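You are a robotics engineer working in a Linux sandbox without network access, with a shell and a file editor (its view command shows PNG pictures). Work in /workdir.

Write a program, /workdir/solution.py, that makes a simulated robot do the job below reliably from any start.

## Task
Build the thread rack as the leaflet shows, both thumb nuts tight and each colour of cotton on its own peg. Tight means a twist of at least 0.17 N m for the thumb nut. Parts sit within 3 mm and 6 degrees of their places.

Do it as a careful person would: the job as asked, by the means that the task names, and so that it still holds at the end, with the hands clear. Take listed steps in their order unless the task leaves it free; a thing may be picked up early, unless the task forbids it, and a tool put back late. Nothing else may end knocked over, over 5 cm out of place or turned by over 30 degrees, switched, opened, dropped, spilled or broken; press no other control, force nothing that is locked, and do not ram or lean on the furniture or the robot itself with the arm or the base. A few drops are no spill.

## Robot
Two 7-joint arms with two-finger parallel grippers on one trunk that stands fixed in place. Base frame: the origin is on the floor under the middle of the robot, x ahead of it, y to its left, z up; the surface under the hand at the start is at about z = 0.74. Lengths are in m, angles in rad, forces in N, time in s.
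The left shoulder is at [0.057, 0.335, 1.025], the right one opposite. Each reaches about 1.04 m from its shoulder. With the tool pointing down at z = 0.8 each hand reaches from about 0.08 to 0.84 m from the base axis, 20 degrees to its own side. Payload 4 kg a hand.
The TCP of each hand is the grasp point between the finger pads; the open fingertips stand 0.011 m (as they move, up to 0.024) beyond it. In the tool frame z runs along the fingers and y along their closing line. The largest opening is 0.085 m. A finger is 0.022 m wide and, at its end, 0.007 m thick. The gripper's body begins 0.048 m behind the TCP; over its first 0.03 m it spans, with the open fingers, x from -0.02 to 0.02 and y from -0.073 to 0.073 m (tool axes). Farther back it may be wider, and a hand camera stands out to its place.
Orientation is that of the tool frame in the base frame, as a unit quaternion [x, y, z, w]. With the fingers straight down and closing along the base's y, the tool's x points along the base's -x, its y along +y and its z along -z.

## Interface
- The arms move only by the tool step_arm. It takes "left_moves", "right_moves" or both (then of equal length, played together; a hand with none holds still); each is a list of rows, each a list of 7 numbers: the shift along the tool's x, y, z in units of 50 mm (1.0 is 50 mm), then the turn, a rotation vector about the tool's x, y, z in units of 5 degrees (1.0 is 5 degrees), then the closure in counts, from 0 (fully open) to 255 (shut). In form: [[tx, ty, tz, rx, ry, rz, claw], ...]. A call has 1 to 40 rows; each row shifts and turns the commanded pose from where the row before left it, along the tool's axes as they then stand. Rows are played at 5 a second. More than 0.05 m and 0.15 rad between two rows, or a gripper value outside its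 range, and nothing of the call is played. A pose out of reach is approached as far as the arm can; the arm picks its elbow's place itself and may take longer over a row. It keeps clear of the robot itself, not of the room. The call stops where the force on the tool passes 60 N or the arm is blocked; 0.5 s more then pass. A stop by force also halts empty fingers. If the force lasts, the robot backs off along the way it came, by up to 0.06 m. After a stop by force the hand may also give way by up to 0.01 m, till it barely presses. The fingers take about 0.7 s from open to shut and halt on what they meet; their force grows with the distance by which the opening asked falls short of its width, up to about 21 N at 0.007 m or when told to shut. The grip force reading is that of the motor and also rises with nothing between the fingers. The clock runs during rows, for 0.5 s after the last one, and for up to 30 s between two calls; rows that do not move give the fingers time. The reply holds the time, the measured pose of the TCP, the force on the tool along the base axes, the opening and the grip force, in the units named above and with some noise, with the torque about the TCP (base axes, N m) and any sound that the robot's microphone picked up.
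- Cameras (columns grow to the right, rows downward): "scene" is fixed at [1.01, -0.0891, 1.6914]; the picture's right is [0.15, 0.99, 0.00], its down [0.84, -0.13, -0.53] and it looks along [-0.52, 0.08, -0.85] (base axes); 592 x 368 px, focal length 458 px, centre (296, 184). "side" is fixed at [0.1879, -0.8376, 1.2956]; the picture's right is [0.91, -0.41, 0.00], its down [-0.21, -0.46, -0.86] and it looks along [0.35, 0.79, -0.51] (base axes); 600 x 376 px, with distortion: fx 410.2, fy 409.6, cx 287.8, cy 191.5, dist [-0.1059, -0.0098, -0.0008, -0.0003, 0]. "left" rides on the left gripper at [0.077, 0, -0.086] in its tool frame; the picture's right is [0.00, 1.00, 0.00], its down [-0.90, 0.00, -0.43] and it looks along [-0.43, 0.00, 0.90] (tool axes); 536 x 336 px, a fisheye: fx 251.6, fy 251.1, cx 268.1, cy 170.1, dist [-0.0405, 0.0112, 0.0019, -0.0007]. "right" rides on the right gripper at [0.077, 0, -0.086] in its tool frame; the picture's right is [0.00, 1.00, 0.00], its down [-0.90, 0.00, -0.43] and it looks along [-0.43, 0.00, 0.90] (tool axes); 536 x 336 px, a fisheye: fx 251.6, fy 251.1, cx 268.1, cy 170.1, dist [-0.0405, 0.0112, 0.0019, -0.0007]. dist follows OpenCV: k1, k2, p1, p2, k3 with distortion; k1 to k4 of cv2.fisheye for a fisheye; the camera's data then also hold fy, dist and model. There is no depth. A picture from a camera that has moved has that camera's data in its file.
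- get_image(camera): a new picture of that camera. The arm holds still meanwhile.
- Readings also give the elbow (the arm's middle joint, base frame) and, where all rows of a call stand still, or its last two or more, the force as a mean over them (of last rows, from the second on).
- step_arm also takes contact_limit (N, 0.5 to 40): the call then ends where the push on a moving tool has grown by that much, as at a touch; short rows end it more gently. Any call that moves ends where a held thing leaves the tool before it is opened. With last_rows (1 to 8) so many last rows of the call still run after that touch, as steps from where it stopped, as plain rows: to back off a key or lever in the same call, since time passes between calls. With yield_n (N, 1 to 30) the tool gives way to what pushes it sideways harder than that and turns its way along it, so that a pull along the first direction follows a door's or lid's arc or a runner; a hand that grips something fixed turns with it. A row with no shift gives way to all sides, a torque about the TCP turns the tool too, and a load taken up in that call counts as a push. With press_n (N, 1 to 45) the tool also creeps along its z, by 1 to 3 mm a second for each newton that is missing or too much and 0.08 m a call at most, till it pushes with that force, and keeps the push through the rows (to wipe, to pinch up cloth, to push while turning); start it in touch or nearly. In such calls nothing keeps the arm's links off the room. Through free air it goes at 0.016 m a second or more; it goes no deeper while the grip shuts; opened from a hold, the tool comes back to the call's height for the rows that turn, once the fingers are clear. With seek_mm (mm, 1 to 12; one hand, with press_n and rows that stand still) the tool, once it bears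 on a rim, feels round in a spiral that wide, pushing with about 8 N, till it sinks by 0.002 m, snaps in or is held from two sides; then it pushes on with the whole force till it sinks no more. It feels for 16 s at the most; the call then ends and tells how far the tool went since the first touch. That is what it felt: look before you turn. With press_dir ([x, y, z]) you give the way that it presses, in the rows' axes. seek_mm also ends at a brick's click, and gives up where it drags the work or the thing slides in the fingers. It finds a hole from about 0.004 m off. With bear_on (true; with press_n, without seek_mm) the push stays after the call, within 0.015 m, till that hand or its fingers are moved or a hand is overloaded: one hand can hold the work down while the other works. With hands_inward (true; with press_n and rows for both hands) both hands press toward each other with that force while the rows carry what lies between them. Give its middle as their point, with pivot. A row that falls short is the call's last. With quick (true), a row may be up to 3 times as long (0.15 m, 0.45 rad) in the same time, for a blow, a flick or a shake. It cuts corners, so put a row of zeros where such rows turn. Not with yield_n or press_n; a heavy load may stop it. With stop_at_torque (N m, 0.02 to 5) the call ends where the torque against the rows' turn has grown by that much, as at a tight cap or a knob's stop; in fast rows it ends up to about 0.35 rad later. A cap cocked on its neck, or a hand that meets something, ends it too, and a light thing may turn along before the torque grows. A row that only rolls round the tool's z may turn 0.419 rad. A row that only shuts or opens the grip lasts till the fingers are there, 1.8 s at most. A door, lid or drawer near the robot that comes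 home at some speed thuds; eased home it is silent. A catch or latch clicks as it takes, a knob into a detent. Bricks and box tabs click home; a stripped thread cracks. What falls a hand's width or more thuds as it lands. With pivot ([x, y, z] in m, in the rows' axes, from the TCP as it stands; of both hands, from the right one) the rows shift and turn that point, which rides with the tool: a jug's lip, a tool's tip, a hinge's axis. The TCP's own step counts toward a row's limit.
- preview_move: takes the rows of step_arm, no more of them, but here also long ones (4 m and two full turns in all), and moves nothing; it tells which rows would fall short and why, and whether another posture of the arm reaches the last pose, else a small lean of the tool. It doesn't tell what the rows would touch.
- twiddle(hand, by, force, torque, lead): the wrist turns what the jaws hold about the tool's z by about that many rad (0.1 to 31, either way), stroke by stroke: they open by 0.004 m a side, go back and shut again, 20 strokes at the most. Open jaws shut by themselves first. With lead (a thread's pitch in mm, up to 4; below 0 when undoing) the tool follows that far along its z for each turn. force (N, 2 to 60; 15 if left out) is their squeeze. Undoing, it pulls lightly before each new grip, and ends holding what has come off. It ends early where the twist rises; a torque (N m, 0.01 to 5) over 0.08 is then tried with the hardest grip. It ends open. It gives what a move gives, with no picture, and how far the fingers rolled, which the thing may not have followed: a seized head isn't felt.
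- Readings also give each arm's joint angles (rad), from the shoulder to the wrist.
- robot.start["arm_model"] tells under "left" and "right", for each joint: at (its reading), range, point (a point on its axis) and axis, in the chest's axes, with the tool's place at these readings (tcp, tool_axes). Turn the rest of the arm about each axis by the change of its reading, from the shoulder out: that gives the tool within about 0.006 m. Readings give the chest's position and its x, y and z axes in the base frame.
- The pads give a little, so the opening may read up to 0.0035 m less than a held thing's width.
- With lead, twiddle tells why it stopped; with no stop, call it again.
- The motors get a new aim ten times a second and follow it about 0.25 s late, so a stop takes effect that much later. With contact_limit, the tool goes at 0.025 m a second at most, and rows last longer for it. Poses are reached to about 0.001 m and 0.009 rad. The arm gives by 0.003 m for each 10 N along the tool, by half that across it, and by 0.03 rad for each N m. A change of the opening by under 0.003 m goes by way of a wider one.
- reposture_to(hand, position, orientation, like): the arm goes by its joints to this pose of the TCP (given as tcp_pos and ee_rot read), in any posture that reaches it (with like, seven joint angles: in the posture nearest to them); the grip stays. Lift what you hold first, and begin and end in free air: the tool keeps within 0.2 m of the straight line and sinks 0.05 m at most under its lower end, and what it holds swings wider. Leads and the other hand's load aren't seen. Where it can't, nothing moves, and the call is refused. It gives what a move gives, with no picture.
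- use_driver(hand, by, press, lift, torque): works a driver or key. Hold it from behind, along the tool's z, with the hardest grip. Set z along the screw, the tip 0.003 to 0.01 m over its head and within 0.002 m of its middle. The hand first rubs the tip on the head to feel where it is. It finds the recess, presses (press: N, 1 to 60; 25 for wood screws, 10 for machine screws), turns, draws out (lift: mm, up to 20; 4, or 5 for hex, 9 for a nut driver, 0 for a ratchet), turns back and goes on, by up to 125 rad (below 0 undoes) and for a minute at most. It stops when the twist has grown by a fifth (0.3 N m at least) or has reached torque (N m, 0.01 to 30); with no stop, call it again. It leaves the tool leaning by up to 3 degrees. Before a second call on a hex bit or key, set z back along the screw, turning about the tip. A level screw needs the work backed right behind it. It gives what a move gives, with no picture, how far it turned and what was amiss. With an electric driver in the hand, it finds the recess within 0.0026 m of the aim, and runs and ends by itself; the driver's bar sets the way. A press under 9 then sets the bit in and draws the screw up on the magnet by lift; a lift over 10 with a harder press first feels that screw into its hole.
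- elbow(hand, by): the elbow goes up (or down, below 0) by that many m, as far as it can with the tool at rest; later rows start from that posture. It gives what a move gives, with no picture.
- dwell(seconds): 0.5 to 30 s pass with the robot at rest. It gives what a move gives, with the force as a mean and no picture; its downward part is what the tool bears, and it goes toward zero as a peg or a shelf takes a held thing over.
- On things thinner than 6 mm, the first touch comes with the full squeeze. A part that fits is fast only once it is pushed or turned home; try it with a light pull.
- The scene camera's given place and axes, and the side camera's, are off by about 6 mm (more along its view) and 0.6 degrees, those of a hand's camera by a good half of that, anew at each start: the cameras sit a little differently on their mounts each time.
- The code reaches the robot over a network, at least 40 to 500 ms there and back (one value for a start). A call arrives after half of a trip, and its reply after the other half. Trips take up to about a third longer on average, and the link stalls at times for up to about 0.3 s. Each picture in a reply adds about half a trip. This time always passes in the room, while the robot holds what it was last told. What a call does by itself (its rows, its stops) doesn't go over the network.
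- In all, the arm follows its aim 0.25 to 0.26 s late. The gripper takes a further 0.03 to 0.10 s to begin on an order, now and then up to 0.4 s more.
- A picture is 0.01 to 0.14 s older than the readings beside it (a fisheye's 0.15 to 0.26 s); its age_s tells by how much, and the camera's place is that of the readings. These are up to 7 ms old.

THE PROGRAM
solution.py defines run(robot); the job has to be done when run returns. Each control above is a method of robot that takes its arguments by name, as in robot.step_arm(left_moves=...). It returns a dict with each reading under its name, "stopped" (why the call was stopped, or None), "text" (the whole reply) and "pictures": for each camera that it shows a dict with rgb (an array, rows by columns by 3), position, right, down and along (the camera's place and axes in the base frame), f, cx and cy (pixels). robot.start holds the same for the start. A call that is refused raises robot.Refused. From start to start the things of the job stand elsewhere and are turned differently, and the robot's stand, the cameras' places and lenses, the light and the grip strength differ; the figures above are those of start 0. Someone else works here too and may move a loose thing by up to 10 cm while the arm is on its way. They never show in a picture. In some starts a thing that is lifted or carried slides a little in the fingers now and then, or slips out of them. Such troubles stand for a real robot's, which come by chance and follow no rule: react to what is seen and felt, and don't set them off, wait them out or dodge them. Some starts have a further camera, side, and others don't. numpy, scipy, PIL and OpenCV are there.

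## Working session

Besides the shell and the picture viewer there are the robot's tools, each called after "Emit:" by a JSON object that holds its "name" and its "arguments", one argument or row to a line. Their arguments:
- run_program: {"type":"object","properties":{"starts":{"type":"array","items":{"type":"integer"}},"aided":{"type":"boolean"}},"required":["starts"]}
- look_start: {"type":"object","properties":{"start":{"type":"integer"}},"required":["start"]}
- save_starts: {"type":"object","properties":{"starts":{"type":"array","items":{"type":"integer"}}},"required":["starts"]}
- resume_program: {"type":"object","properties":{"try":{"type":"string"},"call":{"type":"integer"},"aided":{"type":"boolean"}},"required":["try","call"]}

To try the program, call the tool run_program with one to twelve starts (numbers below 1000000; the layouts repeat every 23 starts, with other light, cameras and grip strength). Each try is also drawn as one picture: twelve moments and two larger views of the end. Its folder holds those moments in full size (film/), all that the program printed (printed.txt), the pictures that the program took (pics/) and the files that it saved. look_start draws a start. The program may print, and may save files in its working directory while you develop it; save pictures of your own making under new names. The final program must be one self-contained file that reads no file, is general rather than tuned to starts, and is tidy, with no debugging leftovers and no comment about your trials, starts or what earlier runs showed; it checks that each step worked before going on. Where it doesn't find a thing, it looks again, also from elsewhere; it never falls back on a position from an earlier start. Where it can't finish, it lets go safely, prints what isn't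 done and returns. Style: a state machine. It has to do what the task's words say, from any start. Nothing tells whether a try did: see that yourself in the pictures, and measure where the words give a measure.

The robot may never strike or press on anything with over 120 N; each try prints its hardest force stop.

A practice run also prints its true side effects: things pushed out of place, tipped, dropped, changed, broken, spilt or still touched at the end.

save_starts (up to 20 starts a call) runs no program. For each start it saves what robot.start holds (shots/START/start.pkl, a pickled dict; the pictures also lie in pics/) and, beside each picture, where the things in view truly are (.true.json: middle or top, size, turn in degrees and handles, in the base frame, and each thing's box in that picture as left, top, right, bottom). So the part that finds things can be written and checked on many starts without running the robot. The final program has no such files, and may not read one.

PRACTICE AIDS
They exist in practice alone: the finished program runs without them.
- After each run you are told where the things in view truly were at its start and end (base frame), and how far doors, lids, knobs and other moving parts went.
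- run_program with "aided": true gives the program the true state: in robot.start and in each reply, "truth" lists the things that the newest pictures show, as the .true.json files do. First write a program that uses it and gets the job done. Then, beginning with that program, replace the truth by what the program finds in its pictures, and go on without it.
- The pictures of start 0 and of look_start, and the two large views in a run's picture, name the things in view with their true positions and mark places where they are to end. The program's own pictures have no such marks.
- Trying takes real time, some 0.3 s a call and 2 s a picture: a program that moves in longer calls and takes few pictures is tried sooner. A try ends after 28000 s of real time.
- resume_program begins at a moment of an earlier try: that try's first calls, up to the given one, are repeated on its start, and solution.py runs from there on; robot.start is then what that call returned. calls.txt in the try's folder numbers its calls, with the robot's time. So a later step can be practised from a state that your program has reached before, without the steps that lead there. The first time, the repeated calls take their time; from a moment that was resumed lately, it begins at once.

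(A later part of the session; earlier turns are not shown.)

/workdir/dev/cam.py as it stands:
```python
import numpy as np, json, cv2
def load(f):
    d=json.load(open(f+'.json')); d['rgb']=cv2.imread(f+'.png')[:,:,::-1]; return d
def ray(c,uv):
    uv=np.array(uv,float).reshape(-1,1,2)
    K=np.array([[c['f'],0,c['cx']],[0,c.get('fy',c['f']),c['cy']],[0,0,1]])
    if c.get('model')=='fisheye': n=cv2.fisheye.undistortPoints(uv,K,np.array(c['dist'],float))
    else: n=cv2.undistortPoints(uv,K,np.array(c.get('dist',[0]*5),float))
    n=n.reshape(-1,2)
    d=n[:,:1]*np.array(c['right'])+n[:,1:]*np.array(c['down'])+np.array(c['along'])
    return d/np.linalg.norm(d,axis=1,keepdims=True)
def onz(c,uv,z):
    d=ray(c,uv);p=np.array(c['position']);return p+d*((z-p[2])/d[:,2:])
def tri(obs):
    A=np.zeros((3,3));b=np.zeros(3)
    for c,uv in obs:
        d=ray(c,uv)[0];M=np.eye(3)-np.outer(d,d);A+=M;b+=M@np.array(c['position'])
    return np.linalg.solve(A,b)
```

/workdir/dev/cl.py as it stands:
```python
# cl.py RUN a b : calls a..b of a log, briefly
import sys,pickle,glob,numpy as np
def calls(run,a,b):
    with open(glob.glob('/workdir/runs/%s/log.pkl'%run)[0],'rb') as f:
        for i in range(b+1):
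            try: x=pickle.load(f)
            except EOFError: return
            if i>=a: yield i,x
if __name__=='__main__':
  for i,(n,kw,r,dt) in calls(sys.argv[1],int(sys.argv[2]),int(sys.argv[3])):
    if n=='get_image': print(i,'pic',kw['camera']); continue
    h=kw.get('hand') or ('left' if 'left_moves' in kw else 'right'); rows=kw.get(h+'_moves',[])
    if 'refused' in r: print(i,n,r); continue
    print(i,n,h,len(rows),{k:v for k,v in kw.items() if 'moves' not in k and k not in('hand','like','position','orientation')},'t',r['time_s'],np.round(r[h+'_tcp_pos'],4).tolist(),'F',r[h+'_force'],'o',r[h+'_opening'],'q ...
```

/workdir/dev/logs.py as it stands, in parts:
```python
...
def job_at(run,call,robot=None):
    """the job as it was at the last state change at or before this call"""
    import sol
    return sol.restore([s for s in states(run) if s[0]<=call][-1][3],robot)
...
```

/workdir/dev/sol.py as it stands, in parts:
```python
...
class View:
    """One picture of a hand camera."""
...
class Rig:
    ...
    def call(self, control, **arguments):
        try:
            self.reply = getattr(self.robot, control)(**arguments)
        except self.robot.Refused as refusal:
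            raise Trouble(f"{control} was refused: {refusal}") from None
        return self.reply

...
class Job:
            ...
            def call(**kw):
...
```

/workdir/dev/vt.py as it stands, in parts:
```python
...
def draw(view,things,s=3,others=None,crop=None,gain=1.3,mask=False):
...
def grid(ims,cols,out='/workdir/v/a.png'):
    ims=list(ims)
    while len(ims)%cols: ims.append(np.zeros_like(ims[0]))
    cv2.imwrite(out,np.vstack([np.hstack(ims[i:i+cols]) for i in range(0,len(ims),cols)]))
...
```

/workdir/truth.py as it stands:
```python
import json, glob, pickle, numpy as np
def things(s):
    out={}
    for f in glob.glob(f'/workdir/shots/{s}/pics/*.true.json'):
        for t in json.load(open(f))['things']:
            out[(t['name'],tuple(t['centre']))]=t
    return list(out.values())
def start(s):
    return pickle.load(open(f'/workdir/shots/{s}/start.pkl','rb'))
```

```bash
cd /workdir; grep -vE "refit|locate" runs/022_start60/notes.txt | awk '/plan left thumb nut/{f=1} f' | grep -vE "turned|TWIST|== choose|== plan|== pick|confirm (reel|rail|side|tie)" | cut -c1-230 | head -90
```

```text
 896.4 c536 p200 plan left thumb nut left 3.26 pitch 0.00 grip [ 0.   0.  30.2] from [387.7 457.5 748.6] stop None
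 903.2 c539 p201 confirm thumb nut 0.40 0.40 42 [ 0.  -0.6  0.   0.   0.   0. ]
 906.1 c540 p201 down None [ 0.1  1.4 -0.1 -0.  -0.   0. ] [ 0.3 -0.2  0.1]
 907.2 c541 p201 shut 24.50 [-0.3 -0.1  0.1]
 909.4 c542 p201 TROUBLE the thumb nut did not come up
 909.4 c542 p201 == mind_load left thumb nut cpu 71
 910.4 c543 p201 == search_near left thumb nut cpu 71
 926.2 c557 p208 confirm thumb nut 0.50 0.49 137 [ 0.5  0.1 -0.  -0.   0.   0. ]
 926.2 c557 p208 tumbled [(0.25, 748, 0), (0.27, 748, 0), (np.float64(0.49), 753, 87)] [369.1 442.5 745.5]
 926.2 c557 p208 found thumb nut 1 []
 926.2 c557 p208 == search_all left thumb nut cpu 74
1002.9 c617 p236 confirm thumb nut 0.51 0.51 163 [ 0.2  0.2 -0.  -0.   0.   0. ]
1002.9 c617 p236 tumbled [(0.28, 748, 0), (0.28, 748, 0), (np.float64(0.51), 752, 87)] [370.7 439.4 750.7]
1002.9 c617 p236 found thumb nut 1 [(0.42, [371, 440, 752], 87)]
1002.9 c617 p236 plan left thumb nut left 4.06 pitch 0.00 grip [ 0.  -0.  30.2] from [587.8 383.8 764.6] stop None
1022.3 c621 p237 confirm thumb nut 0.60 0.60 42 [-0.7 -0.6  0.   0.   0.  -0. ]
1025.2 c622 p237 down None [ 0.6 -0.9  0.5  0.1 -0.2  0.1] [-0.3  0.1  0. ]
1026.7 c623 p237 shut 24.00 [-0.   0.3  0.2]
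1029.0 c624 p237 TROUBLE the thumb nut did not come up
1029.0 c624 p237 == mind_load left thumb nut cpu 84
1029.8 c625 p237 == search_near left thumb nut cpu 84
1045.5 c640 p244 tumbled [(0.54, 764, 0), (0.54, 764, 0), (0.57, 763, 4)] [585.2 384.5 763.5]
1045.5 c640 p244 found thumb nut 1 [(0.54, [585, 383, 764], 0)]
1045.5 c640 p244 plan left thumb nut left 4.10 pitch 0.00 grip [ 0.   0.  30.2] from [585.3 383.8 764.6] stop None
1055.3 c643 p245 confirm thumb nut 0.57 0.57 42 [ 0.9  0.7  0.  -0.   0.   0. ]
1058.2 c644 p245 down None [-0.  -1.3 -0.2 -0.   0.1 -0.1] [0.9 1.  0.6]
1059.2 c645 p245 shut 24.70 [-0.1 -0.2  0.1]
1061.4 c646 p245 TROUBLE the thumb nut did not come up
1061.4 c646 p245 == mind_load left thumb nut cpu 89
1062.2 c647 p245 == search_near left thumb nut cpu 89
1077.6 c662 p252 tumbled [(0.53, 764, 0), (0.53, 764, 0), (0.55, 763, 2)] [587.8 384.  763.6]
1077.6 c662 p252 found thumb nut 1 [(0.53, [587, 383, 764], 0)]
1077.6 c662 p252 plan left thumb nut left 4.44 pitch 0.00 grip [-0.   0.  32.2] from [587.7 383.7 764.6] stop None
1086.7 c665 p253 confirm thumb nut 0.47 0.48 42 [ 0.4 -0.4 -0.   0.   0.   0. ]
1089.6 c666 p253 down None [-0.7  0.4  0.6 -0.2 -0.  -0. ] [ 0.  -0.4 -1.4]
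1090.8 c667 p253 shut 24.80 [-0.1  0.   0.2]
1093.1 c669 p254 hold thumb nut firm 0.40 24 [-0.1  0.2  0.  -0.  -0.   0. ] loose 0.40 24 [-0.1  0.2  0.  -0.  -0.   0. ]
1093.1 c669 p254 == place left thumb nut cpu 92
1097.1 c672 p255 hold thumb nut firm 0.41 24 [-0.2  0.2  0.  -0.1 -0.   0. ] loose 0.41 24 [-0.2  0.2  0.  -0.1 -0.   0. ]
1099.4 c674 p256 hold thumb nut firm 0.43 24 [-0.1  0.3  0.  -0.  -0.   0. ] loose 0.43 24 [-0.1  0.3  0.  -0.  -0.   0. ]
1104.7 c677 p257 hold thumb nut firm 0.49 24 [-0.1  0.2  0.  -0.  -0.   0. ] loose 0.49 24 [-0.1  0.2  0.  -0.  -0.   0. ]
1104.7 c677 p257 PECK left thumb nut 0 [0. 0.] -> [-0.3 -0.1  6.1] free [-0.7 -0.6  1.4]
1107.1 c678 p257 THREAD 6.11 [0.8 0.2 0.7]
1107.1 c678 p257 == check left thumb nut cpu 93
1110.2 c681 p258   astray 0.59 [ 0.5 -0.   6.7]
1110.2 c681 p258 == start_screwing left thumb nut cpu 93
1110.2 c681 p258 stroke left 6.17 [315.  45.] pitch 0.00 [ 0.   0.  30.2]
1120.8 c685 p259 down None [ 1.   0.2  0.5  0.1  0.1 -0. ] [ 0.1 -0.1 -0.2]
1120.8 c685 p259 == run_down left thumb nut cpu 94
1204.9 c701 p259 == tighten left thumb nut cpu 94
1211.8 c704 p259 == wrench left thumb nut cpu 95
1215.6 c707 p259 == leave_nut left thumb nut cpu 95
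1218.7 c709 p259 plan right thumb nut left 8.42 pitch 2.71 grip [ 10.7 -10.7  15.5] from [371.5 440.8 752.9] stop None
1224.2 c712 p260 confirm thumb nut 0.46 0.46 89 [ 1.   0.8 -0.   0.  -0.   0.1]
1226.9 c713 p260 down stopped in row 9 (left hand): the force on the tool changed by as much as was asked; the commanded pose now lies on the row's line, as far along as the tool got [ 0.8 -0.8 -4.2 -0.2  0.2  0.2] [-0.3  0.1  0. 
1226.9 c713 p260 shut 30.40 [-0.3  0.1  0. ]
1229.9 c715 p260 TROUBLE the thumb nut could not be grasped
1229.9 c715 p260 == search_near right thumb nut cpu 95
1244.7 c729 p267 tumbled [(0.28, 748, 0), (0.29, 748, 0), (0.45, 752, 89)] [371.6 441.6 752. ]
1244.7 c729 p267 found thumb nut 1 [(0.45, [371, 441, 752], 89)]
1244.7 c729 p267 plan right thumb nut left 11.31 pitch 0.65 grip [ 10.7 -10.7  19. ] from [371.6 441.6 752.1] stop None
1262.4 c732 p268 confirm thumb nut 0.53 0.54 52 [ 0.7  0.5  0.  -0.   0.  -0.3]
1265.2 c733 p268 down stopped in row 10 (left hand): the force on the tool changed by as much as was asked; the commanded pose now lies on the row's line, as far along as the tool got [ 0.8 -0.5 -5.8  0.3 -0.1  0.1] [-0.3 -1.3  0.
1265.2 c733 p268 shut 30.40 [-0.3 -1.3  0.7]
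1268.2 c735 p268 TROUBLE the thumb nut could not be grasped
1268.2 c735 p268 == search_near right thumb nut cpu 106
1283.9 c749 p275 tumbled [(0.27, 748, 0), (0.3, 748, 0), (np.float64(0.67), 751, 88)] [371.4 441.3 751.7]
1283.9 c749 p275 found thumb nut 1 [(0.47, [371, 441, 751], 88)]
1283.9 c749 p275 plan right thumb nut left 18.70 pitch 1.21 grip [ 10.7 -10.7  20.5] from [371.4 441.3 751.7] stop None
1299.1 c752 p276 confirm thumb nut 0.50 0.51 52 [ 1.2  1.   0.  -0.   0.  -0.3]
1301.9 c753 p276 down stopped in row 9 (left hand): the force on the tool changed by as much as was asked; the commanded pose now lies on the row's line, as far along as the tool got [ 0.1 -0.5 -6.3  0.1 -0.2 -0.1] [ 0.1 -0.2  0.2
1301.9 c753 p276 shut 30.40 [ 0.1 -0.2  0.2]
1304.9 c755 p276 TROUBLE the thumb nut could not be grasped
1304.9 c755 p276 == search_near right thumb nut cpu 116
1320.4 c769 p283 tumbled [(0.27, 748, 0), (0.27, 748, 0), (np.float64(0.64), 752, 90)] [371.8 441.8 752.9]
1320.4 c769 p283 found thumb nut 1 [(0.44, [371, 441, 752], 90)]
1320.4 c769 p283 plan right thumb nut right 22.39 pitch 30.33 grip [ 11.1 -11.1  25.1] from [371.8 441.7 752.8] stop None
1342.3 c773 p284 confirm thumb nut 0.39 0.39 74 [ 0.1 -0.7  0.   0.  -0.  -0. ]
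1345.1 c774 p284 down stopped in row 9 (right hand): the force on the tool changed by as much as was asked; the commanded pose now lies on the row's line, as far along as the tool got [ 1.7 -0.5 -5.2 -0.1 -0.3 -0.1] [ 0.2 -1.   0.
1345.1 c774 p284 shut 30.20 [ 0.2 -1.   0.6]
1348.0 c776 p284 TROUBLE the thumb nut could not be grasped
1348.0 c776 p284 == search_near right thumb nut cpu 124
1372.6 c791 p291 tumbled [(0.28, 748, 0), (0.29, 748, 0), (np.float64(0.68), 752, 88)] [372.  440.8 752.9]
1372.6 c791 p291 found thumb nut 1 [(0.48, [372, 440, 752], 88)]
1372.6 c791 p291 plan right thumb nut right 29.49 pitch 43.49 grip [ 9.3 -9.3 30.2] from [372.  440.8 753. ] stop None
1411.4 c796 p292 confirm thumb nut 0.49 0.52 42 [ 0.5  0.5  0.  -0.   0.  -0.5]
1414.3 c797 p292 down stopped in row 10 (right hand): the force on the tool changed by as much as was asked; the commanded pose now lies on the row's line, as far along as the tool got [-3.9 -0.  -5.2 -0.2 -0.3 -0.1] [-0.3  0.   1
1414.3 c797 p292 shut 30.20 [-0.3  0.   1. ]
1417.2 c799 p292 TROUBLE the thumb nut could not be grasped
1417.2 c799 p292 == search_near right thumb nut cpu 149
```

```bash
cd /workdir/dev; python3 cl.py 022_start85 179 196 | cut -c1-260; python3 cl.py 022_start60 539 543 -t | cut -c1-400;  python3 cl.py 022_start60 622 625 -t | cut -c1-400; python3 cl.py 022_start60 644 647 -t | cut -c1-400; python3 cl.py 022_start60 666 668 -t | cut -c1-400
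```

```text
179 step_arm right 14 {} t 337.7 [1.0508, -0.1113, 0.9721] F [0.6, 0.1, -0.7] o 0.0352 q [-0.02, 1.58, -1.36, 0.53, -0.03, -0.23, 1.4]  
180 step_arm right 4 {} t 339.1 [1.0504, -0.1106, 0.9468] F [-0.2, 0.2, 0.6] o 0.0352 q [-0.02, 1.64, -1.43, 0.52, 0.11, -0.23, 1.35]  
181 pic right
182 step_arm right 5 {} t 341.2 [1.0542, -0.1113, 0.9401] F [-1.0, 0.9, 15.7] o 0.0352 q [0.0, 1.66, -1.46, 0.47, 0.19, -0.19, 1.31]  
183 step_arm right 6 {} t 343.1 [1.0537, -0.1117, 0.969] F [-0.2, 0.0, -0.5] o 0.0352 q [-0.01, 1.59, -1.35, 0.5, 0.04, -0.2, 1.33]  
184 step_arm right 40 {} t 353.7 [1.0519, -0.1111, 1.0012] F [-0.8, -0.5, 0.0] o 0.0352 q [0.05, 1.6, -2.04, 0.42, -0.78, -0.42, 0.0]  
185 step_arm right 2 {} t 354.7 [1.0525, -0.112, 1.0012] F [0.2, -0.3, -0.3] o 0.0352 q [0.05, 1.6, -2.05, 0.42, -0.78, -0.42, -0.06]  
186 step_arm right 7 {} t 356.8 [1.0525, -0.1102, 0.9479] F [-0.2, -0.4, -0.3] o 0.0352 q [0.06, 1.67, -2.09, 0.42, -0.7, -0.39, -0.37]  
187 pic right
188 step_arm right 10 {} t 359.8 [1.0517, -0.11, 0.9316] F [1.2, 0.8, 7.4] o 0.0352 q [0.05, 1.7, -2.07, 0.42, -0.74, -0.35, -0.33]  
189 step_arm right 5 {} t 361.4 [1.0513, -0.1091, 0.9618] F [-0.3, -1.1, -0.8] o 0.0352 q [0.05, 1.65, -2.06, 0.43, -0.76, -0.39, -0.33]  
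190 step_arm right 40 {} t 371.8 [1.0522, -0.1096, 0.999] F [0.8, 0.3, -0.2] o 0.0352 q [0.04, 1.53, -1.63, 0.39, -1.19, -0.33, 2.42]  
191 step_arm right 2 {} t 372.8 [1.0528, -0.1107, 0.9984] F [0.0, 0.2, -0.1] o 0.0352 q [0.03, 1.52, -1.61, 0.39, -1.19, -0.33, 2.47]  
192 step_arm right 7 {} t 374.9 [1.0525, -0.1097, 0.9479] F [-0.1, 0.6, 0.1] o 0.0352 q [0.03, 1.59, -1.56, 0.41, -1.06, -0.27, 2.6]  
193 pic right
194 step_arm right 10 {} t 377.9 [1.0518, -0.112, 0.934] F [0.9, 0.0, 8.9] o 0.0352 q [0.02, 1.6, -1.53, 0.42, -1.02, -0.24, 2.54]  
195 step_arm right 5 {} t 379.6 [1.0522, -0.1129, 0.9635] F [-1.0, -0.3, 0.1] o 0.0352 q [0.02, 1.56, -1.53, 0.42, -1.12, -0.28, 2.62]  
196 step_arm right 40 {} t 390.3 [1.0521, -0.1102, 1.0003] F [1.1, -0.1, 0.4] o 0.0352 q [0.06, 1.59, -2.02, 0.39, -0.88, -0.42, 0.08]  
539 pic left
540 step_arm left 10 {'contact_limit': 4} t 906.1 [0.3876, 0.456, 0.7701] F [0.3, -0.2, 0.1] o 0.0351 q [-0.64, 0.64, -0.37, 2.16, 0.54, 0.43, 0.36]  |
541 step_arm left 1 {} t 907.2 [0.3881, 0.4563, 0.7705] F [0.5, -0.7, 0.6] o 0.0245 q [-0.64, 0.64, -0.37, 2.16, 0.54, 0.43, 0.37]  |
542 step_arm left 8 {} t 909.4 [0.3887, 0.4563, 0.8098] F [-0.4, -0.5, -0.1] o 0.0039 q [-0.71, 0.55, -0.46, 2.13, 0.46, 0.56, 0.44]  |
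543 step_arm left 1 {} t 910.4 [0.3887, 0.4563, 0.8097] F [0.3, 0.0, 0.4] o 0.0002 q [-0.71, 0.55, -0.46, 2.13, 0.46, 0.56, 0.44] stopped in row 1 (left hand): the held thing left the tool; the commanded pose is now the measured one |stopped in row 1 (left hand): the held thing left the tool; the commanded pose is now the measured one
622 step_arm left 10 {'contact_limit': 4} t 1025.2 [0.5884, 0.3844, 0.7854] F [-0.3, 0.1, 0.0] o 0.0344 q [0.08, 0.83, 0.31, 1.53, -0.3, 0.83, 0.35]  |
623 step_arm left 1 {} t 1026.7 [0.5883, 0.3843, 0.7854] F [-0.5, 0.5, -0.4] o 0.024 q [0.08, 0.83, 0.31, 1.54, -0.3, 0.83, 0.35]  |
624 step_arm left 8 {} t 1029.0 [0.5888, 0.3837, 0.8248] F [0.5, 1.2, 1.1] o 0.0001 q [0.09, 0.76, 0.32, 1.51, -0.28, 0.92, 0.32] stopped in row 8 (left hand): the held thing left the tool; the commanded pose is now the measured one |stopped in row 8 (left hand): the held thing left the tool; the commanded pose is now the measured one
625 step_arm left 1 {} t 1029.8 [0.5887, 0.3836, 0.8245] F [0.4, -1.1, 0.4] o 0.0001 q [0.09, 0.76, 0.32, 1.51, -0.28, 0.92, 0.32]  |
644 step_arm left 10 {'contact_limit': 4} t 1058.2 [0.5853, 0.3852, 0.7865] F [0.9, 1.0, 0.6] o 0.0348 q [0.24, 0.87, 0.59, 1.56, -0.58, 0.9, -0.75]  |
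645 step_arm left 1 {} t 1059.2 [0.5854, 0.3852, 0.7868] F [0.0, 0.3, -0.3] o 0.0247 q [0.24, 0.87, 0.59, 1.56, -0.58, 0.89, -0.75]  |
646 step_arm left 8 {} t 1061.4 [0.5859, 0.3854, 0.8205] F [0.9, 0.9, -0.1] o 0.0 q [0.25, 0.81, 0.62, 1.53, -0.54, 0.96, -0.78] stopped in row 8 (left hand): the held thing left the tool; the commanded pose is now the measured one |stopped in row 8 (left hand): the held thing left the tool; the commanded pose is now the measured one
647 step_arm left 1 {} t 1062.2 [0.5859, 0.3854, 0.8204] F [-0.1, 0.9, -0.7] o 0.0 q [0.25, 0.81, 0.62, 1.53, -0.54, 0.96, -0.78]  |
666 step_arm left 10 {'contact_limit': 4} t 1089.6 [0.5882, 0.384, 0.7876] F [0.0, -0.4, -1.4] o 0.0346 q [-0.14, 0.81, -0.06, 1.52, 0.06, 0.81, 1.37]  |
667 step_arm left 1 {} t 1090.8 [0.5883, 0.384, 0.7879] F [0.5, 0.1, 0.5] o 0.0248 q [-0.14, 0.81, -0.06, 1.52, 0.06, 0.81, 1.37]  |
668 step_arm left 8 {} t 1093.1 [0.5887, 0.3831, 0.8284] F [-0.8, -0.5, -0.2] o 0.0248 q [-0.13, 0.75, -0.04, 1.5, 0.04, 0.9, 1.38]  |
```

```bash
cd /workdir/dev; cat vt.py | head -50; grep -n -B12 -A8 "TROUBLE the left hand was stopped" ../runs/022_start46/notes.txt | grep -vE "refit|locate" | cut -c1-220
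```

```text
import sys,glob,json,time,re; sys.path.insert(0,'/workdir/dev'); sys.path.insert(0,'/workdir')
from sol import *
import sol
from cam import load
from truth import things as true_things
np.set_printoptions(precision=4,suppress=True,linewidth=200)
def from_truth(t):
    n=t['name']; sh=BASE if 'base' in n else SIDE if 'side' in n else BAR if 'bar' in n else REEL
    p=level_frame([*t['centre'][:2],t['foot_top_z'][0]],np.radians(t['yaw']))
    return Thing(sh,p,colour=n.split()[0] if sh is REEL else '')
def desc(t): return '%-12s c %s yaw %7.2f tilt %6.2f low %.4f score %.2f'%(t,t.centre,np.degrees(yaw_of(t.pose)),np.degrees(tilt_of(t.pose)),apply(t.pose,t.shape.corners)[:,2].min(),t.score)
def draw(view,things,s=3,others=None,crop=None,gain=1.3,mask=False):
    im=np.clip(view.rgb[...,::-1]*float(gain),0,255).astype(np.uint8)
    if mask: im[view.free==0]=im[view.free==0]//2+np.uint8([60,0,0])
    im=cv2.resize(im,None,fx=s,fy=s,interpolation=cv2.INTER_CUBIC)
    for t in things:
        for tr in traces_of(t,[view],things if others is None else others,2):
            for p,q in zip((tr.pixels+0.5)*s-0.5,np.max(tr.strength*np.exp(-.5*(tr.offsets/.8)**2),axis=1)):
                cv2.circle(im,(int(p[0]*16),int(p[1]*16)),int(16*max(1,s/3)),(0,255,0) if q>0.4 else (0,0,255),-1,cv2.LINE_AA,4)
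    if crop is not None:
        c,r=crop; uv=(view.project(np.array(c))+0.5)*s; r=int(r*s); im=cv2.getRectSubPix(im,(2*r,2*r),tuple(float(x) for x in uv))
    return im
def grid(ims,cols,out='/workdir/v/a.png'):
    ims=list(ims)
    while len(ims)%cols: ims.append(np.zeros_like(ims[0]))
    cv2.imwrite(out,np.vstack([np.hstack(ims[i:i+cols]) for i in range(0,len(ims),cols)]))
def edge_report(pairs,others,minn=8):
    from collections import defaultdict
    D=defaultdict(list)
    for t,views in pairs:
      for tr in traces_of(t,views,others,4):
        loc=apply(inverse(t.pose),tr.points)/MM; pull=tr.pull@t.pose[:3,:3]*MM
        k=np.argmax(tr.strength*np.exp(-.5*(tr.offsets/2.5)**2),1); i=np.arange(len(k)); off=tr.offsets[i,k]; st=tr.strength[i,k]
        E=t.shape.edges
        for p,g,o,s in zip(loc,pull,off,st):
            j=np.argmin(np.linalg.norm(E[:,:3]/MM-p,axis=1))
            if s<0.4 or np.linalg.norm(E[j,:3]/MM-p)>0.01: continue
            ax=np.argmax(np.abs(E[j,3:6]))
            if abs(E[j,3+ax])<0.9999: continue
            D[tuple('*' if a==ax else round(float(p[a]),1) for a in range(3))].append((*g,o))
    for key in sorted(D,key=str):
        A=np.array(D[key])
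        if len(A)<minn: continue
        w=np.ones(len(A))
        for it in range(8):
            x=np.linalg.solve((A[:,:3].T*w)@A[:,:3]+np.eye(3)*0.3,(A[:,:3].T*w)@A[:,3]); r=A[:,3]-A[:,:3]@x; w=1/(1+(r/0.5)**2)
        print(key,len(A),x.round(2),round(float(np.median(abs(r))),2))
SHAPES={s.name:s for s in (SLOTTED,PINS,BASE,BOARD,LEAFLET,SIDE,RAIL,BAR,REEL,NUT)}
def cached(s):
    import pickle
243- 420.3 c277 p110   astray 0.63 [-0.7 -0.4 -0.6]
244- 420.3 c277 p110 == choose grey reel cpu 30
245- 420.3 c277 p110 == plan brown reel cpu 30
246- 420.3 c277 p110 plan brown reel left 4.85 pitch 0.14 grip [ 0.  15.2 17. ] from [734.6 336.  753. ] stop None
247- 420.3 c277 p110 == pick brown reel cpu 31
248- 432.8 c281 p111 confirm brown reel 0.59 0.60 112 [-1.   0.3  0.  -0.  -0.   1.2]
249- 435.4 c282 p111 down None [-0.9 -1.6  0.3 -0.1 -0.1  0.1] [ 0.4  0.2 -0.1]
250- 436.6 c283 p111   homed [-0.1 -0.5 -0.1 -0.1 -0.1  0.1] [ 0.7 -0.7 -0.5]
251- 437.6 c284 p111 shut 26.50 [-0.1  0.1  0. ]
252- 439.7 c286 p112 hold brown reel firm 0.65 92 [ 0.2  0.4  0.  -0.1  0.   0. ] loose 0.65 92 [ 0.2  0.4  0.  -0.1  0.   0. ]
253- 439.7 c286 p112 == place brown reel cpu 31
254: 449.0 c289 p112 TROUBLE the left hand was stopped on its way: stopped in row 5 (left hand): the arm was blocked (upper arm on something outside); the commanded pose is now the measured one
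255- 449.0 c289 p112 == unload brown reel cpu 31
256- 459.6 c292 p113 hold brown reel firm 0.59 92 [ 0.2  0.4 -0.  -0.1  0.   0.1] loose 0.59 92 [ 0.2  0.4 -0.  -0.1  0.   0.1]
257- 463.6 c293 p113 lower [-0.2 -1.4 -0.5 -0.4 -0.3  0.1] [-0.3 -0.3 -0.1] [-1. -2. -3.]
258- 466.5 c296 p114 confirm brown reel 0.55 0.55 112 [ 0.  -1.4 -0.   0.  -0.   0.1]
259- 466.5 c296 p114 == choose brown reel cpu 32
260- 466.5 c296 p114 == plan brown reel cpu 32
261- 466.5 c296 p114 plan brown reel left 5.93 pitch 0.04 grip [ 0.  15.2 23. ] from [575.1  93.1 753. ] stop None
262- 466.5 c296 p114 == pick brown reel cpu 34
```

```bash
cd /workdir/dev; python3 cl.py 022_start46 286 292 | cut -c1-260; python3 - <<'E'
from cl import calls
for i,(n,kw,r,dt) in calls('022_start46',287,290):
    print(i,r['left_elbow'],r['left_ee_rot'],r['left_force'])
E
cat > s1.py <<'E'
# s1.py RUN call[,call..] [crop mm radius px]: pictures with the model drawn
from vt import *
from logs import *
from cl import calls
run=sys.argv[1]; want=[int(x) for x in sys.argv[2].split(',')]; last={}; ims=[]
crop=None if len(sys.argv)<4 else (np.array([float(x) for x in sys.argv[3].split(',')])/1000,int(sys.argv[4]))
for i,(n,kw,r,dt) in calls(run,0,max(want)):
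    if n!='get_image' and 'refused' not in r: last=r
    if i in want:
        job=job_at(run,i); h=kw['camera']; v=View(r['pictures'][h],[x for x in job.rig.hands if x.name==h][0].camera,last[h+'_opening'])
        ims.append(draw(v,[] if '--raw' in sys.argv else job.rig.things,s=1.2 if crop is None else 210/crop[1],crop=crop))
grid(ims,2 if crop is None else 3)
E
python3 s1.py 022_start85 181,187,193,10
```

```text
286 pic left
287 step_arm left 27 {} t 445.9 [0.6401, 0.014, 0.9644] F [-0.7, -0.1, 0.7] o 0.0265 q [-0.46, 1.92, -2.02, 1.37, 0.9, 0.88, 2.79]  
288 step_arm left 11 {} t 447.6 [0.6381, 0.0209, 0.9539] F [-0.2, -0.2, -5.3] o 0.0265 q [-0.29, 2.15, -2.5, 1.4, 1.33, 1.18, 3.05] stopped in row 5 (left hand): the arm was blocked (upper arm on something outside); the commanded pose is now  
289 step_arm left 4 {} t 449.0 [0.638, 0.0208, 0.985] F [0.3, 0.6, -0.6] o 0.0265 q [-0.3, 2.1, -2.5, 1.41, 1.31, 1.16, 3.01]  
290 step_arm left 37 {} t 457.8 [0.5717, 0.0795, 0.8967] F [0.9, 0.1, 1.3] o 0.0265 q [-0.14, 1.08, -1.28, 1.26, 0.91, 1.38, -1.44]  
291 step_arm left 6 {} t 459.6 [0.574, 0.0911, 0.808] F [0.0, 1.0, 0.2] o 0.0265 q [-0.05, 1.12, -1.07, 1.35, 0.99, 1.23, -1.99]  
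292 pic left
287 [0.4071, 0.5211, 0.8873] [0.052, 0.74, -0.666, 0.076] [-0.7, -0.1, 0.7]
288 [0.3958, 0.4511, 0.8023] [0.208, 0.708, -0.636, 0.225] [-0.2, -0.2, -5.3]
289 [0.4019, 0.4514, 0.8167] [0.207, 0.703, -0.641, 0.228] [0.3, 0.6, -0.6]
290 [0.4247, 0.3918, 1.2278] [0.975, 0.211, -0.032, 0.061] [0.9, 0.1, 1.3]Traceback (most recent call last):
  File "/workdir/dev/s1.py", line 10, in <module>
    job=job_at(run,i); h=kw['camera']; v=View(r['pictures'][h],[x for x in job.rig.hands if x.name==h][0].camera,last[h+'_opening'])
                         ~~^^^^^^^^^^
KeyError: 'camera'
```

View /workdir/runs/022_start85/film.png

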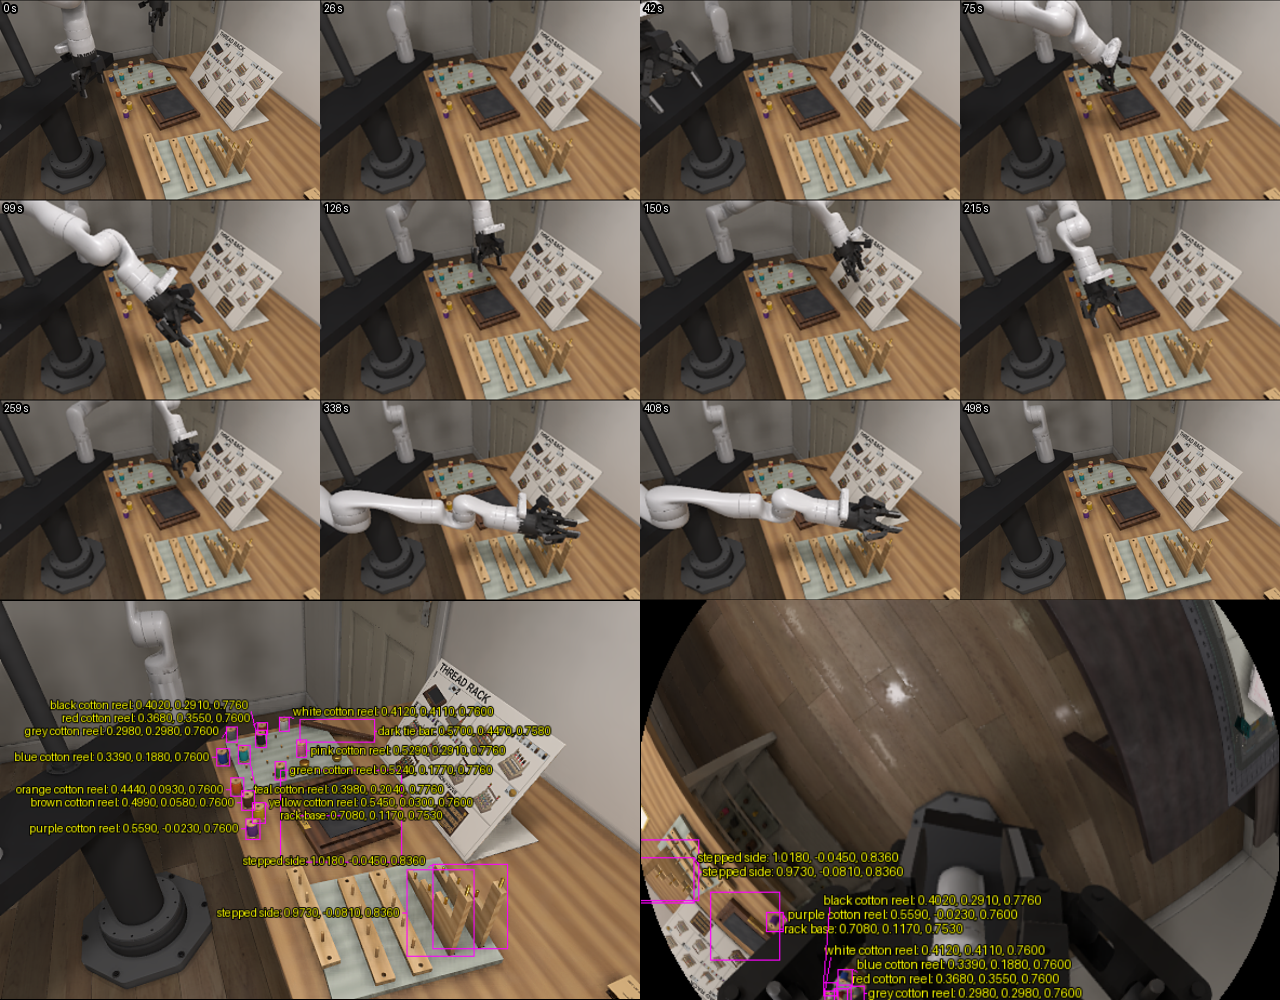

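```bash
cd /workdir; cat src/32_search.py src/34_finding.py
```

```text
# ---------------------------------------------------------------- searching

LOGARITHM = np.log(np.arange(256) + 25).astype(np.float32)
LAYER, BINS = 4 * MM, 8


class Sweep:
    """The edges of many pictures laid on level planes: they add up only at their true height."""

    def __init__(self, views, area, pitch=2 * MM):
        self.views, self.pitch, self.layers = views, pitch, {}
        self.cells = 8 * np.ceil(area.half[:2] / pitch / 4).astype(int)
        self.origin = area.pose @ frame([*(-self.cells * pitch / 2), -area.pose[2, 3]])

    def laid(self, view, height):
        """The part of the plane that a view covers: its window, its edges and their weight."""
        eye = apply(inverse(self.origin), view.pose[:3, 3])
        above = eye[2] - height
        first = np.clip(np.floor((eye[:2] - 2 * above) / self.pitch / 8), 0, self.cells // 8).astype(int)
        last = np.clip(np.ceil((eye[:2] + 2 * above) / self.pitch / 8), 0, self.cells // 8).astype(int)
        if above < 0.05 or np.any(last <= first):
            return None
        xs, ys = ((8 * np.arange(first[k] - 1, last[k] + 1) + 3.5) * self.pitch for k in (0, 1))
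        points = np.stack([*np.meshgrid(xs, ys, indexing="ij"), np.full((len(xs), len(ys)), height)], axis=-1)
        distance = np.linalg.norm(points - eye, axis=-1)
        coarse = np.dstack([view.project(apply(self.origin, points)), above ** 2 / (distance ** 2 + 0.15 ** 2) ** 2 / 6])
        fine = cv2.resize(coarse.astype(np.float32), None, fx=8, fy=8, interpolation=cv2.INTER_LINEAR)[8:-8, 8:-8]
        pixels = np.ascontiguousarray(fine[..., :2])
        weight = cv2.erode(view.sample(pixels, view.free), np.ones((3, 3), np.uint8)) * fine[..., 2]
        image = cv2.GaussianBlur(cv2.LUT(view.sample(pixels), LOGARITHM), (3, 3), 0.6)
        dx, dy = cv2.Scharr(image, -1, 0, 1, scale=1 / 32), cv2.Scharr(image, -1, 1, 0, scale=1 / 32)
        ones = np.ones((1, 3), np.float32)
        cosine, sine = cv2.transform(dx * dx - dy * dy, ones), cv2.transform(2 * dx * dy, ones)
        scale = weight / (cv2.magnitude(cosine, sine) + 0.07 ** 2)
        return np.s_[8 * first[0]:8 * last[0], 8 * first[1]:8 * last[1]], cosine * scale, sine * scale, weight

    def layer(self, index):
        """For each direction across an edge, how clearly the plane shows one (-7 to 7)."""
        if index not in self.layers:
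            sums = np.zeros((3, *self.cells), np.float32)
            for view in self.views:
                window, *maps = self.laid(view, TABLE + index * LAYER) or (None,)
                for total, part in zip(sums, maps):
                    total[window] += part
            cosine, sine = 7 * sums[:2] / (sums[2] + 0.1)
            self.layers[index] = np.array([np.rint(np.cos(angle) * cosine + np.sin(angle) * sine)
                                           for angle in 2 * np.pi * np.arange(BINS) / BINS], np.int8)
        return self.layers[index]

    def match(self, points, directions):
        """The mean evidence for these edges, for each shift of them that keeps their middle in the area."""
        cells = np.rint(points[:, :2] / self.pitch).astype(int).tolist()
        layers = np.rint((points[:, 2] - TABLE) / LAYER).astype(int).tolist()
        bins = (np.rint(np.arctan2(directions[:, 0], -directions[:, 1]) / np.pi * BINS).astype(int) % BINS).tolist()
        total, (rows, columns) = np.zeros(self.cells, np.int16), self.cells
        for first in range(0, len(cells), 18):
            part = np.zeros(self.cells, np.int8)
            for (x, y), layer, direction in itertools.islice(zip(cells, layers, bins), first, first + 18):
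                if abs(x) < rows and abs(y) < columns:
                    part[max(-x, 0):rows - max(x, 0), max(-y, 0):columns - max(y, 0)] += \
                        self.layer(layer)[direction, max(x, 0):rows + min(x, 0), max(y, 0):columns + min(y, 0)]
            total += part
        return total

    def propose(self, shape, rest, count):
        """The best poses of a shape that lies in this way, whatever its place and heading."""
        rest = shifted(rest, -apply(rest, shape.middle) * [1, 1, 0])
        points, directions = shape.outline(apply(inverse(rest), [1e-3, 2e-3, 50]))
        points, directions = apply(rest, points), directions @ rest[:3, :3].T
        usable = (np.abs(directions[:, 2]) < 0.9) & (points[:, 2] > TABLE + 3 * MM)
        lengthwise = np.abs(directions[:, 0]) > 0.7
        groups = [np.flatnonzero(usable & kind) for kind in (lengthwise, ~lengthwise)]
        chosen = np.concatenate([np.resize(group[spread_out(points[group] * [1, 1, 0], 36, MM)], 36)
                                 for group in groups if len(group)])
        points, directions = points[chosen], directions[chosen]
        circle = 2 * np.pi / (shape.turns if abs(rest[2, 2]) > 0.999 else 1)
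        steps = 1 if circle < 1 else int(np.ceil(circle * shape.size / self.pitch / 1.8))
        best, yaws = np.full(self.cells, -1, np.int16), np.zeros(self.cells, np.float32)
        for yaw in np.arange(steps) * circle / steps:
            axes = turn(yaw * Z)[:3, :3]
            total = self.match(points @ axes.T, directions @ axes.T)
            np.putmask(yaws, total > best, yaw)
            np.maximum(best, total, out=best)
        smooth = cv2.GaussianBlur(best.astype(np.float32), (3, 3), 0.4)
        peaks = np.argwhere((smooth == cv2.dilate(smooth, np.ones((7, 7), np.uint8))) & (best > 0))
        peaks = peaks[np.argsort(-best[tuple(peaks.T)])[:count]]
        return [Thing(shape, self.origin @ level_frame([*(peak * self.pitch), 0], yaws[tuple(peak)]) @ rest)
                for peak in peaks]


def spread_out(points, count, spacing):
    """Indices of up to so many points that lie well apart."""
    chosen, distance = [], np.full(len(points), np.inf)
    while len(chosen) < count and distance.max() > spacing:
        chosen.append(np.argmax(distance))
        distance = np.minimum(distance, np.linalg.norm(points - points[chosen[-1]], axis=1))
    return np.array(chosen)



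def overlap(one, other, share=0.04):
    """Whether two things would stand in the same place."""
    if np.linalg.norm(one.centre - other.centre) > one.shape.size + other.shape.size:
        return False
    if len(one.shape.core) > len(other.shape.core):
        one, other = other, one
    inside = apply(inverse(other.pose) @ one.pose, one.shape.core)
    return np.mean(other.shape.body.distance(as_balls(inside)) < 0) > share


def behind(thing, other):
    x, _, z = apply(inverse(other.pose), thing.centre)
    return other.shape is LEAFLET and abs(x) < 0.21 and z < 5 * MM


def best_of(candidates, count, known, least):
    """The best candidates that stand clear of one another and of the known things."""
    chosen = []
    for candidate in sorted(candidates, key=lambda thing: -thing.score):
        if len(chosen) < count and candidate.score >= least \
                and not any(overlap(candidate, other) for other in [*known, *chosen]):
            chosen.append(candidate)
    return chosen


def find_layout(views):
    """The leaflet, the base, the boards and the sides in their slots, as far as distant views show them."""
    sweep, found = Sweep(views, box((120, 1150), (-1000, 1000), (0, 1)), 4 * MM), []
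    for shape, count in ((LEAFLET, 1), (BASE, 1), (BOARD, 2)):
        candidates = [fit(thing, views, found, LEVEL, (6, 4, 3))
                      for thing in sweep.propose(shape, RESTS[shape][0], 5 * count)]
        found += best_of(candidates, count, found, 0.38)
    if found:
        adjust(found, views, found, (4, 3, 2))
    slots = [board.pose @ end @ level_frame((x * MM, 0, 6 * MM), yaw) for board in found if board.shape is BOARD
             for end in BOARD.symmetries for x in KIT_SLOTS for yaw in (0, np.pi)]
    return found + best_of([fit(Thing(SIDE, pose), views, found, LEVEL, (4, 3, 2)) for pose in slots], 2, [], 0.3)


def area_round(points, margin):
    """The smallest level rectangle round the points, widened by the margin, with its x the long way."""
    centre, size, degrees = cv2.minAreaRect(np.asarray(points)[:, :2].astype(np.float32, order="C"))
    pose = level_frame([*centre, TABLE + 0.02], np.radians(degrees) + (size[1] > size[0]) * np.pi / 2)
    return Solid(pose, np.array([max(size) / 2 + margin, min(size) / 2 + margin, 0.1]))


def raster(area, spacing):
    """Points that cover the area, row by row to and fro."""
    xs, ys = (np.linspace(-half, half, 2 + int(2 * half / spacing)) for half in area.half[:2])
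    return apply(area.pose, [(x, y, 0) for row, x in enumerate(xs) for y in (ys[::-1] if row % 2 else ys)])


def views_on(point, views, count):
    """The views that show the point best."""
    def remoteness(view):
        pixel = view.project(point)
        if not view.frames(pixel, 12) or not view.free[int(pixel[1]), int(pixel[0])]:
            return np.inf
        return np.linalg.norm(view.pose[:3, 3] - point)

    return [view for view in sorted(views, key=remoteness)[:count] if remoteness(view) < np.inf]


def underside(thing, others):
    """The thing's gap to whatever could bear it, the table included; below 0 where it cuts into something."""
    points = apply(thing.pose, np.vstack([thing.shape.corners, thing.shape.edges[:, :3]]))
    near = Solids([solid for other in others if other is not thing and other.shape is not LEAFLET for solid in other.solids])
    return min(points[:, 2].min() - TABLE, near.distance(as_balls(points)).min())


def settle(thing, views, others):
    """Sets the thing squarely on the table, a board or the base, if the pictures bear that out as well."""
    up = thing.pose[2, :3]
    square = np.round(up) if thing.shape.turns < 24 or abs(up[2]) > 0.5 else unit(up * [1, 1, 0])
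    if up @ square < np.cos(0.2) or np.linalg.norm(square) > 1.01:
        return thing
    level = Thing(thing.shape, thing.pose)
    nudge([level], level.centre, np.r_[0, 0, 0, np.cross(thing.pose[:3, :3] @ square, Z)])
    heights = TABLE + np.array([*LEVELS, 6] if thing.shape is SIDE else LEVELS) * MM
    lowest = apply(level.pose, thing.shape.corners)[:, 2].min()
    height = heights[np.argmin(np.abs(heights - lowest))]
    if abs(height - lowest) < 4.5 * MM:
        level.pose = thing.shape.resting(level.pose, height)
        fit(level, views, [other for other in others if other is not thing], LEVEL, (2, 2))
        if level.score > thing.score - 0.04 - 0.015 * max(height - lowest, 0) / MM:
            thing.pose, thing.score = level.pose, level.score
    return thing


def is_doubtful(thing, views):
    """Whether a loose thing lies askew, suits the pictures poorly or has hardly been seen from near by."""
    near = [view for view in views_on(thing.centre, views, 3) if np.linalg.norm(view.pose[:3, 3] - thing.centre) < 0.4]
    return thing.score < 0.5 or len(near) < 3 or abs(np.sin(2 * tilt_of(thing.pose))) * thing.shape.size > 4 * MM


def hollow(nut, views, others):
    """From 1 where the nut's hole shows dark as it should to -1 where it does not; 0 where it faces away."""
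    contrasts = []
    for view in views:
        hole, collar = (colours_of(nut, np.c_[radius * MM * AROUND, np.tile(-Z, (16, 1))], view, others)
                        for radius in (1, 5.5))
        if len(hole) and len(collar):
            contrasts.append(np.median(collar) - np.median(hole))
    return np.clip(np.median(contrasts) / 0.2 - 1, -1, 1) if contrasts else 0.0


def is_borne(thing, others):
    """Whether the thing stands over the table or on another thing, without cutting into any."""
    foot = np.r_[thing.centre[:2], apply(thing.pose, thing.shape.corners)[:, 2].min() - MM]
    solids = Solids([solid for other in others if other is not thing for solid in other.solids])
    return (foot[2] < TABLE or solids.distance(as_balls([foot]))[0] < 0) and underside(thing, others) > -2 * MM


def tumbled(nut, views, others):
    """The nut in the attitude that suits the pictures best; its outline says little, so lying flat is preferred."""
    def merit(trial):
        return trial.score + 0.2 * hollow(trial, views, others)

    sight = np.mean([view.pose[:3, 3] for view in views], axis=0) - nut.centre
    flat = [Thing(NUT, rest) for rest in lying(NUT, UPRIGHT + UPSIDE_DOWN, LEVELS) for _ in range(2)]
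    for trial, share in zip(flat, itertools.cycle((0, 1))):
        way = nut.centre - trial.centre
        trial.pose = shifted(trial.pose, (way - share * sight * way[2] / sight[2]) * [1, 1, 0])
    flat = [trial for trial in flat if is_borne(fit(trial, views, others, LEVEL, (4, 2, 2)), others)]
    askew = [Thing(NUT, frame(nut.centre) @ attitude @ frame(-NUT.middle))
             for attitude in orientations(np.arange(5) * np.pi / 5, 8, 1)]
    askew = max((fit(trial, views, others, reaches=(3, 2)) for trial in [*askew, Thing(NUT, nut.pose)]), key=merit)
    fit(askew, views, others, reaches=(2, 2))
    note("tumbled", [(round(merit(t), 2), int(t.centre[2] / MM), int(np.degrees(tilt_of(t.pose)))) for t in [*sorted(flat, key=merit)[-2:], askew]], nut.centre / MM)  # DBG
    doubt = 0.15 if abs(askew.pose[2, 2]) > 0.97 else 0.07
    return max([*flat, askew], key=lambda trial: merit(trial) - doubt * (trial is askew))


def mark_slots(things):
    """Gives the board in which the sides stand its slots."""
    for board, side in itertools.product(things, repeat=2):
        x, y, _ = apply(inverse(board.pose), side.centre)
        if board.shape is BOARD and side.shape is SIDE and abs(x) < 0.15 and abs(y) < 0.02:
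            board.shape, board.pose = SLOTTED, board.pose @ BOARD.symmetries[int(x < 0)]


def find_pins(views, known):
    """The pins on one half of the board that has no slots."""
    return best_of([fit(Thing(PINS, board.pose @ end), views_on(apply(board.pose @ end, PINS.middle), views, 8), known, LEVEL, (2,))
                    for board in known if board.shape is BOARD for end in BOARD.symmetries], 1, [], 0.3)


def round_about(thing):
    """Guesses for a thing that may only have been nudged: as it was, and leaning either way if it is a side."""
    leans = (0, -0.09, 0.09, -0.18, 0.18, -0.27, 0.27) if thing.shape is SIDE else (0,)
    return [Thing(thing.shape, thing.pose @ turn(lean * Y)) for lean in leans]


def find(shape, count, sweep, known, guesses, doubtful):
    """Up to so many things of this shape; the guesses and the likelier ways of lying are tried first."""
    def proposals(rest):
        fresh = (thing for thing in sweep.propose(shape, rest, 30 + 5 * count)
                 if not any(overlap(thing, other, 0.25) or behind(thing, other) for other in known + sure))
        return itertools.islice(fresh, 4 + count - len(sure))

    candidates, sure = [], []
    for index, rest in enumerate(RESTS[shape]):
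        for thing in [*guesses * (index == 0), *proposals(rest)]:
            views = views_on(thing.centre, sweep.views, 6)
            if fit(thing, views, known, reaches=(4, 2)).score < 0.3 or not looks_right(thing, views, known):
                continue
            if shape is not NUT:
                candidates.append(settle(fit(thing, views, known, reaches=(3, 2)), views, known))
            elif not any(overlap(thing, other) for other in candidates):
                candidates.append(tumbled(thing, views, known))
        candidates = [thing for thing in candidates if abs(underside(thing, known)) < 3.5 * MM
                      and not any(behind(thing, other) for other in known)]
        sure = best_of(candidates, count, known, 0.42 if shape is NUT else 0.52)
        if len(sure) == count:
            break
    return best_of(candidates, count, known, 0.3) if doubtful else sure
```

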